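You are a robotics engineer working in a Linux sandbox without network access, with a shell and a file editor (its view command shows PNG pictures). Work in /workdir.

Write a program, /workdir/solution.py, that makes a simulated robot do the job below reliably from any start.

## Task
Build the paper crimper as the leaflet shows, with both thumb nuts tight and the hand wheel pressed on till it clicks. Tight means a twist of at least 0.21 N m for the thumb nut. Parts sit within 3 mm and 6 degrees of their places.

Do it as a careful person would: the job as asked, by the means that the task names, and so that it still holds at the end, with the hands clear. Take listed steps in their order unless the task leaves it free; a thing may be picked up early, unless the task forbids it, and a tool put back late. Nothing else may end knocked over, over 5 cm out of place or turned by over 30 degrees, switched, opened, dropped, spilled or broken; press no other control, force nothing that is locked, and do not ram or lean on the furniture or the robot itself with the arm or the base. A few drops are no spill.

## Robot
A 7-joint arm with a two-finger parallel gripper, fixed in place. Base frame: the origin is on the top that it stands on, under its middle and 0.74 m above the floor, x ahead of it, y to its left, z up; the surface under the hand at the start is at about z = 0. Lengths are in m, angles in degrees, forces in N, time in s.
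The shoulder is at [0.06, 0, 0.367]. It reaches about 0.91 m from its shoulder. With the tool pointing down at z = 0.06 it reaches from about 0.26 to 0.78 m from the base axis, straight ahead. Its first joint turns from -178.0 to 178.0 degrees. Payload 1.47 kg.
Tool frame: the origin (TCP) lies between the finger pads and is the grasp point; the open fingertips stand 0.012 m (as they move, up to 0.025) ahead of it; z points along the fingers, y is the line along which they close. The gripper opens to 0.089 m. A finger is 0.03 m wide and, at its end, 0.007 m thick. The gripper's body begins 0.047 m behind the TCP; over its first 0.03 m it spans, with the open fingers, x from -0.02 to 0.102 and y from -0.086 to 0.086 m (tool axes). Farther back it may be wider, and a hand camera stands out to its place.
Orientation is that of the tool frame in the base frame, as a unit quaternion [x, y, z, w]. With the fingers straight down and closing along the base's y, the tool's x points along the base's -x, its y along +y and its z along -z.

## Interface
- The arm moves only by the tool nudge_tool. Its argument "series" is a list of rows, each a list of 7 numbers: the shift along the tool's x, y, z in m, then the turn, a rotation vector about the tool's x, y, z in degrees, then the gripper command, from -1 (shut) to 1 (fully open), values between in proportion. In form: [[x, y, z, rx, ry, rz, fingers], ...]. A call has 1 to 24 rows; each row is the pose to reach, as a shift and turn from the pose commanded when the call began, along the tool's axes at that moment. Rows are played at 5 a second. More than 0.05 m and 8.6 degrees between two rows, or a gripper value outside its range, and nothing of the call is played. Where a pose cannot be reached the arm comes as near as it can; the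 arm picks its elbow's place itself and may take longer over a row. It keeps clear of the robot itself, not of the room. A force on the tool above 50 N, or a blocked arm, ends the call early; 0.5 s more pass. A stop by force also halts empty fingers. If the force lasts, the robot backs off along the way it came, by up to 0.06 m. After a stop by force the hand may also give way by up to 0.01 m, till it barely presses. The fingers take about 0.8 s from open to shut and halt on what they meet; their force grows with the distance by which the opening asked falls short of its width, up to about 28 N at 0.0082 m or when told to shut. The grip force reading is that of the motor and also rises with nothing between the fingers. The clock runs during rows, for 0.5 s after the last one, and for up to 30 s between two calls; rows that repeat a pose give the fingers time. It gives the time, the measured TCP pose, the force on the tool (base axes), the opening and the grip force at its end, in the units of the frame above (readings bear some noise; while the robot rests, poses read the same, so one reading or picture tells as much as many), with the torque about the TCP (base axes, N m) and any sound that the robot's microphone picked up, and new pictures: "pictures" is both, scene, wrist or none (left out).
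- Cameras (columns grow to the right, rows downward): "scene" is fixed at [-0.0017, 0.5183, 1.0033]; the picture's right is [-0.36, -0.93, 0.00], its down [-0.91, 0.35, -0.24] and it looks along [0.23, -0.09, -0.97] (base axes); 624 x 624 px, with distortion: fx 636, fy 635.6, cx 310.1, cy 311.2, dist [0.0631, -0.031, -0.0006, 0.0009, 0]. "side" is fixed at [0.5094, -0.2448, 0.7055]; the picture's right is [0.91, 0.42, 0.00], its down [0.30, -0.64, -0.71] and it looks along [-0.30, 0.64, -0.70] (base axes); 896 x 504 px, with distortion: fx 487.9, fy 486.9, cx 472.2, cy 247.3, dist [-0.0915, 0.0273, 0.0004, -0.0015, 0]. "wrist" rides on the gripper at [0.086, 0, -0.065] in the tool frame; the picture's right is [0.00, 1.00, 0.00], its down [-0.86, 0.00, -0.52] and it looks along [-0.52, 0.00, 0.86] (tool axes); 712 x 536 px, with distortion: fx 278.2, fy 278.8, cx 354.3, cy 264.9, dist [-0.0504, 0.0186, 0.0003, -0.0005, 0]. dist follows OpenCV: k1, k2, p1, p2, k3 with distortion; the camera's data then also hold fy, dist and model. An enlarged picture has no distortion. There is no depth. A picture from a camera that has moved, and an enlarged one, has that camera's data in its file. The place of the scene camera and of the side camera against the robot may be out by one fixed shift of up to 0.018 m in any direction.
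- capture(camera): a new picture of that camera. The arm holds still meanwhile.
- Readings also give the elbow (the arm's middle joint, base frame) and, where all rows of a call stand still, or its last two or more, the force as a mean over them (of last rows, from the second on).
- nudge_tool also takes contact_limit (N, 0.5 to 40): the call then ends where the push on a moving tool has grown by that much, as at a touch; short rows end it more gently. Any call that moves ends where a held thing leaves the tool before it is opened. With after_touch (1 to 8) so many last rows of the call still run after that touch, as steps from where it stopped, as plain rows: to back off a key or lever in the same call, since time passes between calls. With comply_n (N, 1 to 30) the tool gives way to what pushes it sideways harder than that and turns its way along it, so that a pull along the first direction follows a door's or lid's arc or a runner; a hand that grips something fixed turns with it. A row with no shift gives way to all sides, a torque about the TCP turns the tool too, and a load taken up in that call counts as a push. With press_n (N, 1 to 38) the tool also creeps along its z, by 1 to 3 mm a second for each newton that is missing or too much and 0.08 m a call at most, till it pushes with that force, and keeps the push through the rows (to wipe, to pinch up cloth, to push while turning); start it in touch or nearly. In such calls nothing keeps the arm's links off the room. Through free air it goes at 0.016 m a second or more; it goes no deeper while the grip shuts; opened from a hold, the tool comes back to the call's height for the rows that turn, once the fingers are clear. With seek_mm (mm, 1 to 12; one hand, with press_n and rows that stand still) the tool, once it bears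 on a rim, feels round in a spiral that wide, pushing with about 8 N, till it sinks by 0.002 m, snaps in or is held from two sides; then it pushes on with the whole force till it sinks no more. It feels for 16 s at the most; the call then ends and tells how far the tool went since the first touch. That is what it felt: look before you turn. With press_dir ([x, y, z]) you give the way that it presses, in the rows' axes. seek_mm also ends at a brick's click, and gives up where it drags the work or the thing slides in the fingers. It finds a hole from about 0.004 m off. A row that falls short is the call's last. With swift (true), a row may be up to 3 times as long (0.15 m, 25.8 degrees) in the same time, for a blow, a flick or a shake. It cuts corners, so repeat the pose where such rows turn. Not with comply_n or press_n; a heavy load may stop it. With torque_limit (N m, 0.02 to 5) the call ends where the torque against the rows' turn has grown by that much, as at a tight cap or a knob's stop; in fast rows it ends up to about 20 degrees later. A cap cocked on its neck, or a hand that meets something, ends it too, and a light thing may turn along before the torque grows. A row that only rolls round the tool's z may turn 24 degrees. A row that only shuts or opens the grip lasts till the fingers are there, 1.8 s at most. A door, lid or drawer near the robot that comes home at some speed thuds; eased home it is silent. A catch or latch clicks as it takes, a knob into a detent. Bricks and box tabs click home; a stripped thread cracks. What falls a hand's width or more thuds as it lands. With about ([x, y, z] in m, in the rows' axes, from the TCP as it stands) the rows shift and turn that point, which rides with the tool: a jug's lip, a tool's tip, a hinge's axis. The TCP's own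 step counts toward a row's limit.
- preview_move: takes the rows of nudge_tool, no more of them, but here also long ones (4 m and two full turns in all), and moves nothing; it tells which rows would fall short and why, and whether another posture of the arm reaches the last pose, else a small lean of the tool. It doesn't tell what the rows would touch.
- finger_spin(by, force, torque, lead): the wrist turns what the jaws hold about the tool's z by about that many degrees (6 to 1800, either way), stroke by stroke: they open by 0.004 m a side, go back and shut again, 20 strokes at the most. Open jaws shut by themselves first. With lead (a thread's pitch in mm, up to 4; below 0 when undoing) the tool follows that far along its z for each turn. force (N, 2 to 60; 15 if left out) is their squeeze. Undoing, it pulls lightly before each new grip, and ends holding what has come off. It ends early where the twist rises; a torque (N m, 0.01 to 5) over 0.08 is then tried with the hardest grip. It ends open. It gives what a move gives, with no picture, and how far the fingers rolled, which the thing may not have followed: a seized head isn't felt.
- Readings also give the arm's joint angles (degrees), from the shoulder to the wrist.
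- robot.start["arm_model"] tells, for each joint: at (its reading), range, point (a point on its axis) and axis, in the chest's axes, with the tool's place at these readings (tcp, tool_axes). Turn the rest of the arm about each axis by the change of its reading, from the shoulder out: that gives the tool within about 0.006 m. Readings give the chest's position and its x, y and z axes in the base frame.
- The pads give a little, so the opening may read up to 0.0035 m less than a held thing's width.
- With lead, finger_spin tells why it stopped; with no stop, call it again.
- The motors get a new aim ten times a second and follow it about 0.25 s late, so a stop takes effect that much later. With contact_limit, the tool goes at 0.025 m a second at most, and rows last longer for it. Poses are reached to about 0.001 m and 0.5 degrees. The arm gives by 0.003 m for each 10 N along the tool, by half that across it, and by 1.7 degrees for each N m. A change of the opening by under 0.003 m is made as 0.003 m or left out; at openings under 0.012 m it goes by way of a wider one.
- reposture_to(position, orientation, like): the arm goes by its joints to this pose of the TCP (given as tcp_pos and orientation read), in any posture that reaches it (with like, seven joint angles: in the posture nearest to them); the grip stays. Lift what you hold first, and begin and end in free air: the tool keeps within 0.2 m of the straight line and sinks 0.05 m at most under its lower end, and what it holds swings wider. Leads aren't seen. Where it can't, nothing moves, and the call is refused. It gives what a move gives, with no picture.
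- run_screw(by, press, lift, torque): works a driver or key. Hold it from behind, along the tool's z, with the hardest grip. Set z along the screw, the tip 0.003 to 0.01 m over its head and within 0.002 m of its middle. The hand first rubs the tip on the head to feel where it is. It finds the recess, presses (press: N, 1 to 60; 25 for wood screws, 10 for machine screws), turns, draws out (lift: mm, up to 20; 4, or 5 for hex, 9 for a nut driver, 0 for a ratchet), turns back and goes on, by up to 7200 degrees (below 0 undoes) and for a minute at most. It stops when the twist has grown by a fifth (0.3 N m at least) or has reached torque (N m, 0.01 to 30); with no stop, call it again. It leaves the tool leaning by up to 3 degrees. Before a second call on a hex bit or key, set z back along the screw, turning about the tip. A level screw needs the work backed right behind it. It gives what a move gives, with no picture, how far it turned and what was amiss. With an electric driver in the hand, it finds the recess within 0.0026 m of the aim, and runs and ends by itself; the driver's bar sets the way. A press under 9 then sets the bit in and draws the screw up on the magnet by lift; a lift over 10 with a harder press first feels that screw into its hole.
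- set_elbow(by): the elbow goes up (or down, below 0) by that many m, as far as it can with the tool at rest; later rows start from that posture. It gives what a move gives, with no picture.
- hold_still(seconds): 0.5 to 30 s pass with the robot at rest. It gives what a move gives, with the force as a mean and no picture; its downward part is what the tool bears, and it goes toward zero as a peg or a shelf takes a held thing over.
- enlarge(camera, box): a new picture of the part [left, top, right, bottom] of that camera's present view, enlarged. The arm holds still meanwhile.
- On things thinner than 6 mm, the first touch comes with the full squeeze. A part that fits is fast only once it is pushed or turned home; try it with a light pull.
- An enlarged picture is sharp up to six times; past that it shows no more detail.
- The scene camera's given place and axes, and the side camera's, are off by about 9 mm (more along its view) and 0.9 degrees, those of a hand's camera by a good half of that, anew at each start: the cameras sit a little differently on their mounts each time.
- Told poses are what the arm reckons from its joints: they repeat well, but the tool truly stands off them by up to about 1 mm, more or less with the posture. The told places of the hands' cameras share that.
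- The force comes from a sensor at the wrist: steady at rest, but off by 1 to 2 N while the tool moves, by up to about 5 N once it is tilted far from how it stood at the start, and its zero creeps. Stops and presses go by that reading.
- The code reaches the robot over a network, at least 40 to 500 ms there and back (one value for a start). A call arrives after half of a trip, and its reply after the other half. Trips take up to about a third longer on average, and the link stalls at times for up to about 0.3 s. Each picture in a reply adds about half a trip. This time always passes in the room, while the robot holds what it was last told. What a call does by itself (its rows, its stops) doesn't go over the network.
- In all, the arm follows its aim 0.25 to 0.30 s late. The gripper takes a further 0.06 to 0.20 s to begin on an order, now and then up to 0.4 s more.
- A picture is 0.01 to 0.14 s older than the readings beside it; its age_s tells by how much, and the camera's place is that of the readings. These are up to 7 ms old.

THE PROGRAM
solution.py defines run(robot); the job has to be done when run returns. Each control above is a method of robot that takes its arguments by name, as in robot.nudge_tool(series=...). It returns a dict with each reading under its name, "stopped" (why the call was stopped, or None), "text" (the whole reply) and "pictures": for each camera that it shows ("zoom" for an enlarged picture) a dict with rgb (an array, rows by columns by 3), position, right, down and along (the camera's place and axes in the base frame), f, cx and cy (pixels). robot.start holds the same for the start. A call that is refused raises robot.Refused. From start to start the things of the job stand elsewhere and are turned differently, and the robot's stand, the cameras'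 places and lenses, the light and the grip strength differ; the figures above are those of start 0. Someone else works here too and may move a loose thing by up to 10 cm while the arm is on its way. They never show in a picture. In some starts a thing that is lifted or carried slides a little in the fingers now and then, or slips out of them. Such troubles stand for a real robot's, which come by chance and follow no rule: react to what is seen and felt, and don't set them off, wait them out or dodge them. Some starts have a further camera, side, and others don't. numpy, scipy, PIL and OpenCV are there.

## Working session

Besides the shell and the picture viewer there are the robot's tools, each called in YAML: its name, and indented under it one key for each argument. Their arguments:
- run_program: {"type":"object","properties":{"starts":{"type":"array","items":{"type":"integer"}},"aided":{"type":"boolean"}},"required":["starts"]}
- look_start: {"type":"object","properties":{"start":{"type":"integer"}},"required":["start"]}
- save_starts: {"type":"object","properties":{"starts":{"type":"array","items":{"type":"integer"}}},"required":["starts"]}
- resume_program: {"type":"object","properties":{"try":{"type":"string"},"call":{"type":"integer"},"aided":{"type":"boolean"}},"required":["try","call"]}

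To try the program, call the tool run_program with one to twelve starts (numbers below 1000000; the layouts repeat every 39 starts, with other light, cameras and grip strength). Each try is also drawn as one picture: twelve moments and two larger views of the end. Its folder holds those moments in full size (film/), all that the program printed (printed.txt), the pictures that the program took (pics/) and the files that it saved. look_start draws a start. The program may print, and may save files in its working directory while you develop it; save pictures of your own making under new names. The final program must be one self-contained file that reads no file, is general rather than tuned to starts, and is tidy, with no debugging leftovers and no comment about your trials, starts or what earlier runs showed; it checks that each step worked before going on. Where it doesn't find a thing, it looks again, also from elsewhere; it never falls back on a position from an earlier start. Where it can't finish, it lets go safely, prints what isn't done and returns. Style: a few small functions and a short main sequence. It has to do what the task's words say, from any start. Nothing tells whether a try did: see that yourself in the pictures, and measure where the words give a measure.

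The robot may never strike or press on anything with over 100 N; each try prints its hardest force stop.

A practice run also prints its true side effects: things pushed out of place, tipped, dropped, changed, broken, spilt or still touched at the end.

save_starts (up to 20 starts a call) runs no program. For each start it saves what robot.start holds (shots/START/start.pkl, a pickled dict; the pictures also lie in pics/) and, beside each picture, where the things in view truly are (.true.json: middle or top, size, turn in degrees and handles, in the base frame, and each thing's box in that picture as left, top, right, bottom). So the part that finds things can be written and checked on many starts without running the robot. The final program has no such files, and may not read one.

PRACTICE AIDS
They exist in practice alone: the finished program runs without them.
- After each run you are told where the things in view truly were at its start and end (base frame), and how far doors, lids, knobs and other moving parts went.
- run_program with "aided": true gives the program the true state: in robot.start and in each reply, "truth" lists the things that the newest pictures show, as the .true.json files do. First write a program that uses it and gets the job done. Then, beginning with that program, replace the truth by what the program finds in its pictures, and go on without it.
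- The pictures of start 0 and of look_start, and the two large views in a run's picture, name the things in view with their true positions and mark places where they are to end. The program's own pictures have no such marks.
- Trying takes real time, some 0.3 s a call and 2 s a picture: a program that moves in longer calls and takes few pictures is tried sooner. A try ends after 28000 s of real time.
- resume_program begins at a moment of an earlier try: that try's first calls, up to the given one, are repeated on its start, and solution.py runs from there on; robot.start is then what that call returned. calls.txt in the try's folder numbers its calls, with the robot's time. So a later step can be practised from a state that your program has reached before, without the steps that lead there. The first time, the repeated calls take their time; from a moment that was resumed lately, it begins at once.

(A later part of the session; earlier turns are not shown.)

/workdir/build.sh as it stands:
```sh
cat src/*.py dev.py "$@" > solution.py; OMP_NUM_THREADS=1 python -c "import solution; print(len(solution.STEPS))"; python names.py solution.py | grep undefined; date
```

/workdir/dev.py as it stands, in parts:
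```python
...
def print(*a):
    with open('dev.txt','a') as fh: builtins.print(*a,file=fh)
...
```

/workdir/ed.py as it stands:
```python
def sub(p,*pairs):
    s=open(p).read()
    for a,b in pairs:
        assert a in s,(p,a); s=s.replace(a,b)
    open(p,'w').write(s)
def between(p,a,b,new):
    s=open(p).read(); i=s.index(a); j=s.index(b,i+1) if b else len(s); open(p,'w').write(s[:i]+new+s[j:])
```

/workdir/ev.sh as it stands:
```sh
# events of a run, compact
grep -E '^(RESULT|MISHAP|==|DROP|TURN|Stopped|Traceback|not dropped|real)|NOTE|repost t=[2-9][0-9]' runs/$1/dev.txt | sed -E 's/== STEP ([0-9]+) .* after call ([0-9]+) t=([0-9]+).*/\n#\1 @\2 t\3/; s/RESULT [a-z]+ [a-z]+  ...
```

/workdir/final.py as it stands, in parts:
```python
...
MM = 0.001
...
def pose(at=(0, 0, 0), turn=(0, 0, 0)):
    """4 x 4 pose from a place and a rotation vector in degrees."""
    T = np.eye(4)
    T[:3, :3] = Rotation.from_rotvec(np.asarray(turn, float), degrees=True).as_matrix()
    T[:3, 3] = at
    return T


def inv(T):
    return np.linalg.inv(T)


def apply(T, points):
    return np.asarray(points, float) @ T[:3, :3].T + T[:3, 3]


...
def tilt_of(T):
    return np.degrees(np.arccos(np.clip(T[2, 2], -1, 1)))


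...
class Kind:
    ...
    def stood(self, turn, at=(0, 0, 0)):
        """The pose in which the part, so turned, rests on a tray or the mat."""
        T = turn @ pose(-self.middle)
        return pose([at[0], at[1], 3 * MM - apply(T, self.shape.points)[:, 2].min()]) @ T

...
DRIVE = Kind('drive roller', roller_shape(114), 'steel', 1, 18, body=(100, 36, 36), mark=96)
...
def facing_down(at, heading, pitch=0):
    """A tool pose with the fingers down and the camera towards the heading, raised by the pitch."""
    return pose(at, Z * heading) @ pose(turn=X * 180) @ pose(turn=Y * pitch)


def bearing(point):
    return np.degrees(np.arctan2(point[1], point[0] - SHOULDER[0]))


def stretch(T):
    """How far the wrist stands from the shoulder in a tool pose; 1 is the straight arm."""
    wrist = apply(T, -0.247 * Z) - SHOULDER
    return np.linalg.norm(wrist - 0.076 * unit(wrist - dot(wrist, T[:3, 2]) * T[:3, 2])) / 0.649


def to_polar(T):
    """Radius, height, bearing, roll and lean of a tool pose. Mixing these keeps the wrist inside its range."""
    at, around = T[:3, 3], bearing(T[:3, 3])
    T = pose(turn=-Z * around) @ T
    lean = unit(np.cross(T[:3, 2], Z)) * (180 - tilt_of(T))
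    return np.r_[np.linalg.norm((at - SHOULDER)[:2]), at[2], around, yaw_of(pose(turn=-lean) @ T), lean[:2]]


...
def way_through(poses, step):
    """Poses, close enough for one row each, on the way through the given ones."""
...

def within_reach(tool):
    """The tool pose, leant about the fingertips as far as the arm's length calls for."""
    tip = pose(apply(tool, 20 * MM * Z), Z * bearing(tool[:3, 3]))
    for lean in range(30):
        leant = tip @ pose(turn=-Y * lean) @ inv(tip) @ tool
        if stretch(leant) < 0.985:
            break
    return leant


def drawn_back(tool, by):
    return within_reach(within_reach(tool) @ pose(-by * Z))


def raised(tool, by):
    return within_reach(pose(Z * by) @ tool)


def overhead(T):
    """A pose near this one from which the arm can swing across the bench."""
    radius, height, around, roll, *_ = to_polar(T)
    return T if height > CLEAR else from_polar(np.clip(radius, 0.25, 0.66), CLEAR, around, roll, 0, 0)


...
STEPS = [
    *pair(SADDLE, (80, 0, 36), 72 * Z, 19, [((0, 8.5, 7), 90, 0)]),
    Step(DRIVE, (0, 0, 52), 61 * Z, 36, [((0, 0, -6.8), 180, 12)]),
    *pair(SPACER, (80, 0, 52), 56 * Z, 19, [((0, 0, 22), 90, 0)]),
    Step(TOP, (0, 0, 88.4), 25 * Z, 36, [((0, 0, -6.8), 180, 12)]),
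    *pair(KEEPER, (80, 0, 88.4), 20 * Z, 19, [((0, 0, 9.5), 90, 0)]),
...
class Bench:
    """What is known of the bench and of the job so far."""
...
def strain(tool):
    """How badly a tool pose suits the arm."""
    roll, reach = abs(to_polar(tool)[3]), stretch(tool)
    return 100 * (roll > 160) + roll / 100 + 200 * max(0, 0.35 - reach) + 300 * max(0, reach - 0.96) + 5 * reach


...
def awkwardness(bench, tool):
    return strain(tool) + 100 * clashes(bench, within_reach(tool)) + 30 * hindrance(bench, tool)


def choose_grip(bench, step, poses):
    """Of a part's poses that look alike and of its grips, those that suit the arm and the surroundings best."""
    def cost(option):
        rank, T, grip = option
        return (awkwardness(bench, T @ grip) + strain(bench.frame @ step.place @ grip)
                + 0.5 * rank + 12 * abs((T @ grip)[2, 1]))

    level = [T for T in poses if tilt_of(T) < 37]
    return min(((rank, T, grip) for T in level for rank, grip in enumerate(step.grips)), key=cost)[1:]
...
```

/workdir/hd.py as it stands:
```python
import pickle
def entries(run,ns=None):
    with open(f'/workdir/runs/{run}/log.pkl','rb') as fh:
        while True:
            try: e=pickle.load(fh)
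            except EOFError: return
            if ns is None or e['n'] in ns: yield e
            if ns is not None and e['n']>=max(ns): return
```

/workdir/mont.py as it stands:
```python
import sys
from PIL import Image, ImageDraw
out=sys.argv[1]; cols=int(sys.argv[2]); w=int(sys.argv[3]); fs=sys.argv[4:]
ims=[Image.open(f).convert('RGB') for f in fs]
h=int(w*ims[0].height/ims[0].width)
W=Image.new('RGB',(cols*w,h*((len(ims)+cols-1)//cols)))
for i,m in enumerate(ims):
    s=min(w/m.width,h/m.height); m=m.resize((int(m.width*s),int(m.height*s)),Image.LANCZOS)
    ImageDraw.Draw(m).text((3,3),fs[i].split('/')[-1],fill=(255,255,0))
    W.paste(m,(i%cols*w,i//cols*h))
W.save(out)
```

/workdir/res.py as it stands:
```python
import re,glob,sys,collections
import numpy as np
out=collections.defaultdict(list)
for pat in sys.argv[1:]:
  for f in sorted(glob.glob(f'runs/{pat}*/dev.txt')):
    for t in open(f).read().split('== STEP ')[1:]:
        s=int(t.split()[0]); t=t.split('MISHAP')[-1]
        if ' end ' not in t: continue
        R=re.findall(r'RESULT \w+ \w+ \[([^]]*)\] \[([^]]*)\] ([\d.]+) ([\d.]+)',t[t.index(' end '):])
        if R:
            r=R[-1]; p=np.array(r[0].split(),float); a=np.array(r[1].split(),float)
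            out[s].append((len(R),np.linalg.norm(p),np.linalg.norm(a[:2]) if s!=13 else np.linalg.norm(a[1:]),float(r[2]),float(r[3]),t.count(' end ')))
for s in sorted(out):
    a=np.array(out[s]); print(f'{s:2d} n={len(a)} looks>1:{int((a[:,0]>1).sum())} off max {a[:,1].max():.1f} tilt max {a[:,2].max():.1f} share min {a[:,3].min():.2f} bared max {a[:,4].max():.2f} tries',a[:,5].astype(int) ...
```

```bash
cd /workdir; sed -n '/== STEP 2/,$p' runs/025_start1234/dev.txt | awk '{k=$1; if(k!=p||$2!="f"){if(p!="")print l}; p=k; l=$0}END{print l}' | cut -c1-130 | head -48
```

```text
== STEP 2 drive roller after call 108 t=189.1
   [113] f roller 0.69 by [-0.6 -0.   0.4  0.1  0.   0.6] at [190.   36.1  19.7] 91.0
   [116] f roller 0.85 by [ 0.1  0.   0.3 -0.  -0.   0. ] at [191.   35.9  21.1] 91.1
   [119] f roller 0.87 by [-0.2  0.1  0.2 -0.   0.  -0.2] at [191.3  35.7  21.3] -88.7
DROP drive roller [0.2  0.03 0.14]
MISHAP it slipped out of the fingers
   [131] repost t=18.8 [ 14. -25.   1. 141.   0.  65.  -0.] [-0.2  0.   0.2]
   [134] f roller 0.80 by [ 0.   0.  -0.   0.   0.   0.2] at [189.3  36.3  20.6] 92.1
   [136] NOTE out of reach, approached as far as the arm can: row 4 (row 4: joint 2, 4 at its end (1 is at the shoulder); short by
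   [140] NOTE out of reach, approached as far as the arm can: row 3 (row 3: joint 2, 4 at its end (1 is at the shoulder); short by
   [141] f roller 0.77 by [ 0.   0.1  0.  -0.   0.   0. ] at [189.6  37.3  22.1] 90.9
   [145] f roller 0.83 by [ 0.  0. -0.  0. -0.  0.] at [190.4  37.1  21.7] 91.4
   [147] nudge_tool STOP stopped in row 16: the f [-0.6, 0.1, 0.0] [0.0, -0.04, 0.0]
MISHAP the fingers met something
   [156] f roller 0.82 by [-0.1 -0.   0.  -0.   0.   0.3] at [189.8  36.2  20.5] 91.5
   [157] repost t=9.1 [ 12. -38.   9. 168.   7.  49.  34.] [-0.5 -0.4 -0.7]
   [158] NOTE out of reach, approached as far as the arm can: row 3 (row 3: joint 2, 4 at its end (1 is at the shoulder); short by
   [162] NOTE out of reach, approached as far as the arm can: row 3 (row 3: joint 2, 4 at its end (1 is at the shoulder); short by
   [163] f roller 0.84 by [ 0.  0.  0. -0.  0.  0.] at [189.9  37.4  22. ] 91.0
   [166] NOTE out of reach, approached as far as the arm can: row 3 (row 3: joint 4 at its end (1 is at the shoulder); short by 0.
   [167] f roller 0.79 by [ 0.   0.2  0.  -0.  -0.   0. ] at [189.5  37.9  22. ] 90.9
   [168] NOTE out of reach, approached as far as the arm can: row 1 (row 1: joint 4 at its end (1 is at the shoulder); short by 0.
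   [169] NOTE out of reach, approached as far as the arm can: row 2 (row 2: joint 2, 4 at its end (1 is at the shoulder); short by
MISHAP the fingers met something
   [177] f roller 0.80 by [ 0.   0.   0.  -0.   0.   0.2] at [189.5  36.3  20.4] 91.8
   [178] repost t=9.4 [ 12. -38.  10. 168.   8.  50.  59.] [-0.2  0.4 -0.3]
   [179] NOTE out of reach, approached as far as the arm can: row 4 (row 4: joint 2, 4 at its end (1 is at the shoulder); short by
   [183] NOTE out of reach, approached as far as the arm can: row 4 (row 4: joint 2, 4 at its end (1 is at the shoulder); short by
   [184] f roller 0.75 by [-0.   0.1  0.  -0.  -0.  -0. ] at [189.5  37.6  21.8] 90.8
   [188] f roller 0.79 by [-0.  0.  0. -0. -0. -0.] at [190.2  37.1  21.5] 91.2
   [190] nudge_tool STOP stopped in row 17: the f [-0.4, -0.2, 0.1] [0.01, -0.06, -0.03]
MISHAP the fingers met something
   [199] f roller 0.83 by [ 0.1 -0.   0.  -0.  -0.   0.1] at [189.3  36.2  20. ] 91.5
   [200] repost t=10.3 [  9. -38.  13. 168.  10.  50.  50.] [-0.9 -0.3 -0.5]
   [201] NOTE out of reach, approached as far as the arm can: row 4 (row 4: joint 2, 4 at its end (1 is at the shoulder); short by
   [205] NOTE out of reach, approached as far as the arm can: row 4 (row 4: joint 2, 4 at its end (1 is at the shoulder); short by
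   [206] f roller 0.75 by [ 0.   0.1  0.  -0.   0.  -0. ] at [189.7  37.6  21.8] 90.8
   [209] NOTE out of reach, approached as far as the arm can: row 2 (row 2: joint 4 at its end (1 is at the shoulder); short by 0.
   [210] f roller 0.74 by [ 0.   0.1  0.1 -0.   0.   0. ] at [189.8  37.4  22. ] 90.8
   [211] NOTE out of reach, approached as far as the arm can: row 1 (row 1: joint 4 at its end (1 is at the shoulder); short by 0.
   [212] NOTE out of reach, approached as far as the arm can: row 2 (row 2: joint 2, 4 at its end (1 is at the shoulder); short by
MISHAP the fingers met something
   [220] f roller 0.91 by [-0.1 -0.1 -0.   0.   0.  -0.1] at [190.   36.6  21.4] -88.9
   [222] NOTE out of reach, approached as far as the arm can: row 4 (row 4: joint 4 at its end (1 is at the shoulder); short by 0.
   [223] f roller 0.75 by [-0.   0.1  0.  -0.  -0.   0. ] at [189.4  37.6  21.5] 91.0
   [224] NOTE out of reach, approached as far as the arm can: row 1 (row 1: joint 4 at its end (1 is at the shoulder); short by 0.
   [225] NOTE out of reach, approached as far as the arm can: row 2 (row 2: joint 4 at its end (1 is at the shoulder); short by 0.
MISHAP the fingers met something
```

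```bash
cd /workdir; cat > t_near.py <<'E'
import sys
from hd import entries
from final import *
np.set_printoptions(precision=3,suppress=True,linewidth=200)
def tool(e):
    T=pose(e['tcp_pos']); T[:3,:3]=Rotation.from_quat(e['orientation']).as_matrix(); return T
prev=None
for e in entries(sys.argv[1],set(range(int(sys.argv[2]),int(sys.argv[3])))):
    if 'tcp_pos' not in e: continue
    T=tool(e); s=''
    if e['call']=='nudge_tool' and prev is not None:
        r=e['args']['series'][-1]; G=prev@pose(r[:3],r[3:6]); s=f'goal {to_polar(G)} st {stretch(G):.3f}'
    print(e['n'],e['call'][:5],to_polar(T),f'st {stretch(T):.3f}',np.round(e['joint angles']).astype(int),s if np.linalg.norm((G-T)[:3,3])>0.002 else '') if s else print(e['n'],e['call'][:5],to_polar(T),f'st {stretch(T):.3f}',np.round(e['joint angles']).astype(int))
    prev=T
print([ (j['range']) for j in next(entries(sys.argv[1],{0}))['arm_model']['joints']] if isinstance(next(entries(sys.argv[1],{0}))['arm_model'],dict) else next(entries(sys.argv[1],{0}))['arm_model'])
E
timeout 100 python t_near.py 025_start1234 113 150 2>&1 | cut -c1-220; grep -c 'out of reach' runs/02[34]_*/dev.txt | grep -v ':0'
```

```text
114 repos [ 0.25   0.22   6.178 82.849 -0.09  -0.071] st 0.308 [ 16 -38 -11 168  -9  50 -76]
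115 nudge [ 0.161  0.103  5.923 83.167 14.229 18.603] st 0.271 [  23  -11  -31  173    7   38 -102] 
117 nudge [ 0.161  0.099  6.305 82.62  14.003 18.778] st 0.272 [  24   -9  -30  173    9   37 -102] 
118 nudge [ 0.142  0.04  12.77  76.072 16.116 16.708] st 0.258 [  29   13  -18  171   53   24 -132] 
120 nudge [ 0.141  0.04  12.74  76.103 16.107 16.716] st 0.258 [  29   13  -18  171   53   24 -132] 
121 nudge [ 0.141  0.1   12.608 76.234 16.069 16.753] st 0.233 [ 24 -15 -29 178   6  36 -98] 
122 nudge [ 0.142  0.142 12.761 76.081 16.114 16.71 ] st 0.237 [ 17 -30 -25 177  -2  51 -90] 
123 nudge [ 0.142  0.142 12.779 76.063 16.119 16.705] st 0.237 [ 17 -30 -25 177  -2  51 -90] 
124 nudge [ 0.142  0.142 12.779 76.063 16.119 16.705] st 0.237 [ 17 -30 -25 177  -2  51 -90] 
125 nudge [ 0.142  0.142 12.779 76.063 16.119 16.705] st 0.237 [ 17 -30 -25 177  -2  51 -90] 
126 nudge [ 0.141  0.182 12.59  76.252 16.064 16.758] st 0.256 [ 13 -41 -21 175  -2  64 -88] 
127 nudge [ 0.141  0.212 12.608 76.151 16.249 16.714] st 0.277 [ 13 -47 -19 172  -1  73 -87] 
128 repos [ 0.34   0.33  14.998 -0.179 -0.197  0.257] st 0.521 [ 14 -25   1 141   0  65   0]
129 nudge [ 0.34   0.33  14.998 -0.066  0.197 -0.257] st 0.518 [ 14 -26   1 141   1  64   0] 
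131 repos [ 0.34   0.33  15.01  -0.078 -0.212  0.144] st 0.521 [ 14 -25   1 141   0  65   0]
132 nudge [ 0.34   0.33  14.998 -0.066  0.197 -0.257] st 0.518 [ 14 -26   1 141   1  64   0] 
135 repos [  0.25    0.22   20.379 -58.808   0.088  -0.073] st 0.309 [  9 -38  13 168  11  50  51]
136 nudge [  0.159   0.183  20.771 -59.2    -3.263  -1.75 ] st 0.150 [  74 -116  -67  181  -70  117  112] goal [  0.127   0.17   20.474 -58.892  -4.281  -2.583] st 0.096
138 nudge [  0.25    0.22   20.65  -59.078  -0.029   0.323] st 0.312 [ 94 -93 -65 160 -67 101 115] 
139 repos [ 0.25   0.22  11.526 47.04   0.    -0.   ] st 0.309 [ 20 -38  -9 168  -7  50 -42]
140 nudge [ 0.163  0.186 11.552 47.426  2.627 -2.161] st 0.154 [  55 -116  -70  181  -69  112   -2] goal [ 0.125  0.17  11.594 47.19   3.668 -3.398] st 0.089
142 nudge [ 0.251  0.22  11.642 47.28  -0.109 -0.035] st 0.310 [ 84 -92 -65 161 -67  99   8] 
143 repos [ 0.25   0.219  5.722 81.361  0.07  -0.091] st 0.308 [ 16 -38 -12 168 -10  50 -74]
144 nudge [ 0.183  0.094  5.782 81.306 15.575 34.208] st 0.411 [  21   11  -24  155   17   53 -106] 
146 nudge [ 0.181  0.089  6.078 81.265 16.425 34.154] st 0.411 [  21   12  -23  155   19   53 -107] 
147 nudge [ 0.152  0.047 11.606 75.996 18.758 32.634] st 0.376 [  21   20  -17  158   28   42 -112] goal [ 0.146  0.038 12.814 74.731 19.747 32.114] st 0.372
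148 nudge [ 0.152  0.049 11.525 76.078 18.711 32.661] st 0.375 [  21   19  -18  159   27   43 -112] 
149 nudge [ 0.152  0.049 11.517 76.085 18.707 32.663] st 0.376 [  21   19  -18  159   27   43 -112] 
Traceback (most recent call last):
  File "/workdir/t_near.py", line 15, in <module>
    print([ (j['range']) for j in next(entries(sys.argv[1],{0}))['arm_model']['joints']] if isinstance(next(entries(sys.argv[1],{0}))['arm_model'],dict) else next(entries(sys.argv[1],{0}))['arm_model'])
                                  ~~~~~~~~~~~~~~~~~~~~~~~~~~~~~~~~~~~~~~~~~~~^^^^^^^^^^
KeyError: 'joints'
```

```bash
cd /workdir; for f in $(grep -l 'slipped' runs/*/dev.txt); do if ! grep -q DROP $f; then echo "== $f"; grep -B3 -E 'MISHAP.*slipped' $f | cut -c1-150 | grep -v '^--' | tail -4; fi; done | head -60; ls runs | cut -d_ -f1 | uniq -c | tr '\n' ' '; grep -il 'slid\|left the' runs/*/dev.txt | head
```

```text
== runs/017_start40/dev.txt
   [56] f saddle 0.59 by [ 0.9 -0.1  0.4 -0.  -0.  -0.1] at [199.4 630.3   3.6] -90.1
   [59] nudge_tool STOP stopped in row 5: the held thing left the tool; the commanded pose is now the measured one [-0.5, -0.1, -0.5] [-0.01, -0.08, 0
   [59] NOTE heard: thud
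MISHAP it slipped out of the fingers
== runs/020_start89/dev.txt
   [389] f nut 0.99 by [ 0.2  0.   0.1  0.   0.  -0. ] at [200.3 519.7   5.6] -0.1
   [389] f nut 0.97 by [-0.   0.1  0.1  0.  -0.   0.1] at [200.3 519.8   5.7] -0.0
   [391] nudge_tool STOP stopped in row 4: the held thing left the tool; the commanded pose is now the measured one [-0.6, -0.1, -0.7] [0.0, -0.1, 0.0
MISHAP it slipped out of the fingers
== runs/021_start42/dev.txt
   [85] f saddle 0.98 by [ 0.1  0.   1.1 -0.  -0.1  0.2] at [198.8 580.2   3.9] -90.0
   [85] f saddle 0.93 by [ 0.4 -0.   0.3 -0.  -0.   0. ] at [199.3 580.2   4.2] -89.9
   [87] nudge_tool STOP stopped in row 4: the held thing left the tool; the commanded pose is now the measured one [0.2, -0.1, 0.0] [0.01, 0.04, 0.0]
MISHAP it slipped out of the fingers
== runs/021_start51/dev.txt
   [146] f spacer 0.90 by [ 0.  -0.2 -0.2 -0.1 -0.  -0. ] at [270.1 689.9   5.2] -90.2
   [146] f spacer 0.97 by [-0.   0.1 -0.  -0.  -0.  -0.2] at [270.1 690.    5.1] -90.4
   [148] nudge_tool STOP stopped in row 4: the held thing left the tool; the commanded pose is now the measured one [-0.3, 0.1, 0.7] [-0.01, -0.04, 0.
MISHAP it slipped out of the fingers
      1 002       1 004       1 005       1 006       1 007       1 008       1 009       1 010       1 011       1 012      12 013      12 014       2 015       4 016       4 017       4 018       4 019       4 020      12 021      10 023      10 024      10 025 runs/016_start47/dev.txt
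runs/017_start40/dev.txt
runs/020_start89/dev.txt
runs/021_start42/dev.txt
runs/021_start51/dev.txt
```

```bash
cd /workdir; sh ev.sh 025_start50021 "" 2000 | tail -1 | sed -E 's/\[[0-9]+\] repost[^|]*\|//g' | cut -c1-700; sh ev.sh 025_start75 "" 2500 | tail -1 | sed -E 's/\[[0-9]+\] repost[^|]*\|//g' | cut -c1-900; sh ev.sh 025_start9011 "" 2500 | head -1 | sed -E 's/\[[0-9]+\] repost[^|]*\|//g' | cut -c1-900; for f in $(grep -l 'not where' runs/0{1[6-9],2[0-4]}_*/dev.txt); do echo -n "$(dirname $f | xargs basename):"; awk '/== STEP/{s=$3} /MISHAP.*not where/{printf " %s",s} END{print ""}' $f; done | tr '\n' ';'
python mont.py pics/m1.png 2 600 $(ls runs/025_start50021/fit*wheel.jpg | tail -1) $(ls runs/024_start50021/fit*wheel.jpg | tail -1)
```

```text
#13 @496 t1440|DROP hand wheel [0.34 0.08 0.22]| [512] NOTE heard: thud|M:slipped out of the fingers|TURN hand wheel [0.35 0.14 0.01] [ 1. -0.02 -0.01]|  TURN hand wheel [0.05 0.39 0.01] [ 1. -0. -0.]| [625] NOTE heard: snap|R[-1.25 -0.79 -0.1 ]0.98,0.07|real 2783.284393310547|
#13 @450 t1170|DROP hand wheel [ 0.36 -0.07 0.11]|M:slipped out of the fingers| TURN hand wheel [ 0.36 -0.08 0.02] [ 0.98 -0.02 0.2 ]|MISHAP the fingers met something| TURN hand wheel [ 0.36 -0.08 0.02] [ 0.98 -0.02 0.21]|MISHAP the fingers met something|TURN hand wheel [ 0.36 -0.08 0.02] [ 0.98 0.2 -0. ]|MISHAP the fingers met something|TURN hand wheel [ 0.36 -0.08 0.02] [ 0.98 -0.01 0.21]|TURN hand wheel [0.05 0.38 0.01] [ 1. 0. -0.]| [655] NOTE heard: snap|R[-0.52 -0.22 -0.11]0.89,0.09|real 2807.0449299812317|
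#1 @74 t127|DROP brass saddle [0.24 0.42 0.22]| [91] NOTE heard: thud|M:slipped out of the fingers|MISHAP the fingers met something|MISHAP the fingers met something|MISHAP the fingers met something|TURN brass saddle [0.22 0.5 0. ] [-0.01 0.01 1. ]|MISHAP the fingers met something|TURN brass saddle [0.22 0.5 0. ] [-0. 0.01 1. ]|MISHAP the fingers met something|TURN brass saddle [0.21 0.5 0. ] [-0.02 0. 1. ]|R[ 0.19 -0.51 -0.07]0.98,0
017_start40: 2 9;017_start70: 13 13 13 13 13;018_start47: 13 13 13 13 13 13;018_start53: 13 13 13 13 13 13;018_start84: 4 4 4 4 4 4;018_start86: 13 13 13 13 13 13;019_start84: 7 7 7 7;019_start86: 12 12 12 12;020_start47: 7 7;021_start42: 13 13 13 13 13 13;021_start46: 9;021_start58: 0;021_start62: 4;023_start51: 6;023_start52: 3;023_start64: 7;024_start68: 9;024_start74: 7 7;024_start75: 0;024_start9008: 0;
```

View /workdir/pics/m1.png

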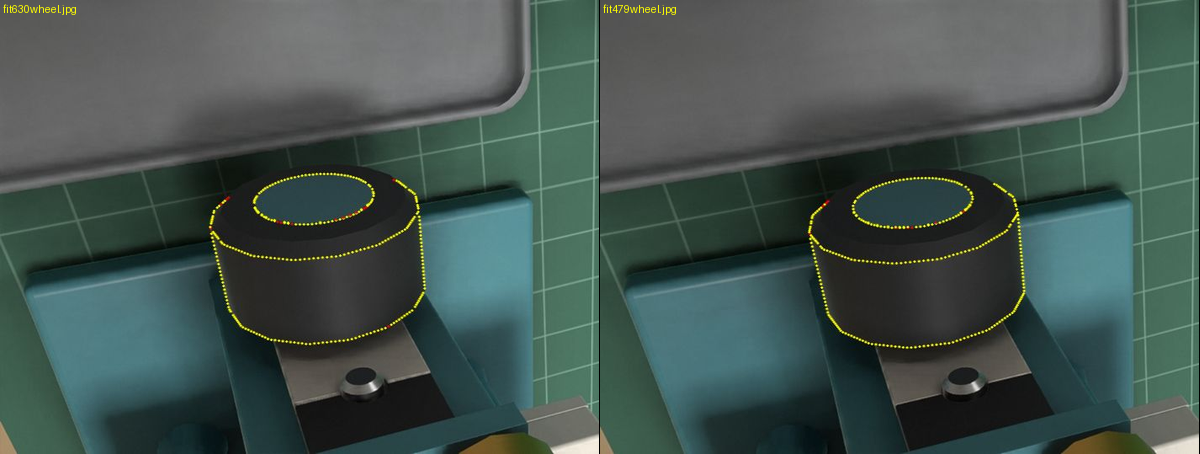

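```bash
cd /workdir; cp final.py old_final.py; python - <<'E'
from ed import *
between('src/40_arm.py','def within_reach(','def drawn_back','''def within_reach(tool):
    """The tool pose, leant about the fingertips till the arm is neither too straight nor folded too far."""
    tip = pose(apply(tool, 20 * MM * Z), Z * bearing(tool[:3, 3]))
    for lean in np.arange(30) * np.sign(0.6 - stretch(tool)):
        leant = tip @ pose(turn=Y * lean) @ inv(tip) @ tool
        if 0.25 < stretch(leant) < 0.985:
            break
    return leant


''')
sub('src/55_job.py',("""        rank, T, grip = option
        return (awkwardness(bench, T @ grip) + strain(bench.frame @ step.place @ grip)
                + 0.5 * rank + 12 * abs((T @ grip)[2, 1]))
""","""        rank, T, grip = option
        slope = abs((T @ grip)[2, 1])  # of the line along which the fingers close
        return (awkwardness(bench, T @ grip) + strain(bench.frame @ step.place @ grip)
                + 0.5 * rank + 12 * slope + 300 * max(0, slope - 0.36))
"""))
E
cat src/*.py > final.py; cat > t_r.py <<'E'
import final as N, old_final as O, numpy as np
from final import *
np.set_printoptions(precision=3,suppress=True,linewidth=200)
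class A: pass
def bench(M):
    a=A(); a.camera=A(); a.camera.told=pose([0.086,0,-0.065]); b=M.Bench(a); b.frame=pose([0.258,0.296,0],Z*-86); return b
for x,y,yaw,roll in [(0.191,0.036,-89,0),(0.189,0.036,-89,16),(0.189,0.036,-89,8),(0.2,-0.01,-90,0),(0.2,0.09,-90,0),(0.17,0.0,-90,0),(0.17,0.05,-40,0),(0.19,0.03,0,0),(0.15,0.1,-90,0)]:
    out=[]
    for M in (O,N):
        T=M.DRIVE.stood(pose(turn=Z*yaw)@pose(turn=X*roll),(x,y))
        T,g=M.choose_grip(bench(M),M.STEPS[2],[T@t for t in M.DRIVE.turns]); G=M.within_reach(T@g)
        out.append(f"lean {180-tilt_of(G):.0f} slope {np.degrees(np.arcsin(abs(G[2,1]))):.0f} st {stretch(G):.2f} {stretch(M.drawn_back(T@g,0.07)):.2f} {stretch(M.raised(G,0.06)):.2f} {stretch(M.raised(G,0.15)):.2f}")
    at=np.array([x,y,0.02]); C=drawn_back(facing_down(at,bearing(at)+50,5),0.15)
    print(x,y,yaw,roll,' | '.join(out),'| close',to_polar(C),round(stretch(C),2), min(stretch(T) for T in way_through([overhead(C),C],0.02)).round(2))
E
timeout 200 python t_r.py
```

```text
0.191 0.036 -89 0 lean 23 slope 20 st 0.26 0.27 0.23 0.26 | lean 23 slope 20 st 0.26 0.27 0.25 0.26 | close [ 0.183  0.163 12.236 52.492  3.011 15.946] 0.29 0.29
0.189 0.036 -89 16 lean 27 slope 24 st 0.28 0.31 0.26 0.28 | lean 27 slope 24 st 0.28 0.31 0.26 0.28 | close [ 0.184  0.162 12.478 52.443  2.967 16.942] 0.3 0.3
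0.189 0.036 -89 8 lean 34 slope 32 st 0.34 0.38 0.32 0.33 | lean 22 slope 20 st 0.25 0.27 0.26 0.26 | close [ 0.184  0.162 12.478 52.443  2.967 16.942] 0.3 0.3
0.2 -0.01 -90 0 lean 23 slope 20 st 0.28 0.30 0.26 0.29 | lean 23 slope 20 st 0.28 0.30 0.26 0.29 | close [ 0.185  0.164 -7.188 52.498  3.066 14.947] 0.28 0.28
0.2 0.09 -90 0 lean 23 slope 20 st 0.27 0.28 0.25 0.27 | lean 23 slope 20 st 0.27 0.28 0.25 0.27 | close [ 0.197  0.167 29.816 52.484  3.344  9.95 ] 0.27 0.27
0.17 0.0 -90 0 lean 23 slope 20 st 0.24 0.25 0.21 0.24 | lean 25 slope 22 st 0.25 0.27 0.25 0.25 | close [ 0.172  0.159 -3.346 52.536  2.696 20.943] 0.3 0.3
0.17 0.05 -40 0 lean 23 slope 20 st 0.26 0.28 0.24 0.27 | lean 23 slope 20 st 0.26 0.28 0.26 0.27 | close [ 0.177  0.161 21.198 52.505  2.829 18.944] 0.3 0.3
0.19 0.03 0 0 lean 23 slope 20 st 0.26 0.27 0.23 0.26 | lean 23 slope 20 st 0.26 0.27 0.25 0.26 | close [ 0.184  0.162  9.871 52.451  2.965 16.943] 0.29 0.29
0.15 0.1 -90 0 lean 23 slope 20 st 0.21 0.21 0.17 0.20 | lean 26 slope 26 st 0.25 0.26 0.26 0.25 | close [ 0.182  0.163 44.86  52.515  3.004 15.947] 0.29 0.29
```

```bash
cd /workdir; sh build.sh; cat > chk.sh <<'E'
python res.py $1 | awk '{o=($6>2.1); t=0; for(i=17;i<=NF;i++){v=$i; gsub(/[^0-9]/,"",v); if(v+0>6)t=1}; if(o||t||$3!="looks>1:0")print}'
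for d in runs/$1_*; do echo "$d twist:$(grep -c 'rose to the torque' $d/dev.txt) snap:$(grep -c 'heard: snap' $d/dev.txt) reach:$(grep -c 'out of reach' $d/dev.txt) cal:$(grep calibration $d/dev.txt | cut -c13-16 | tr '\n' ' ')"; sh ev.sh $(basename $d) "" 2000 | grep -v '^#13 [^M]*snap|R[^|]*|real' | sed -E 's/\[[0-9]+\] repost[^|]*\|//g' | cut -c1-400; done; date
E
df -h /workdir | tail -1; du -sh runs
```

```text
14
undefined set()
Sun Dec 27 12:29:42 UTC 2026
/dev/vda        252G  8.4G   73G  11% /
6.5G	runs
```

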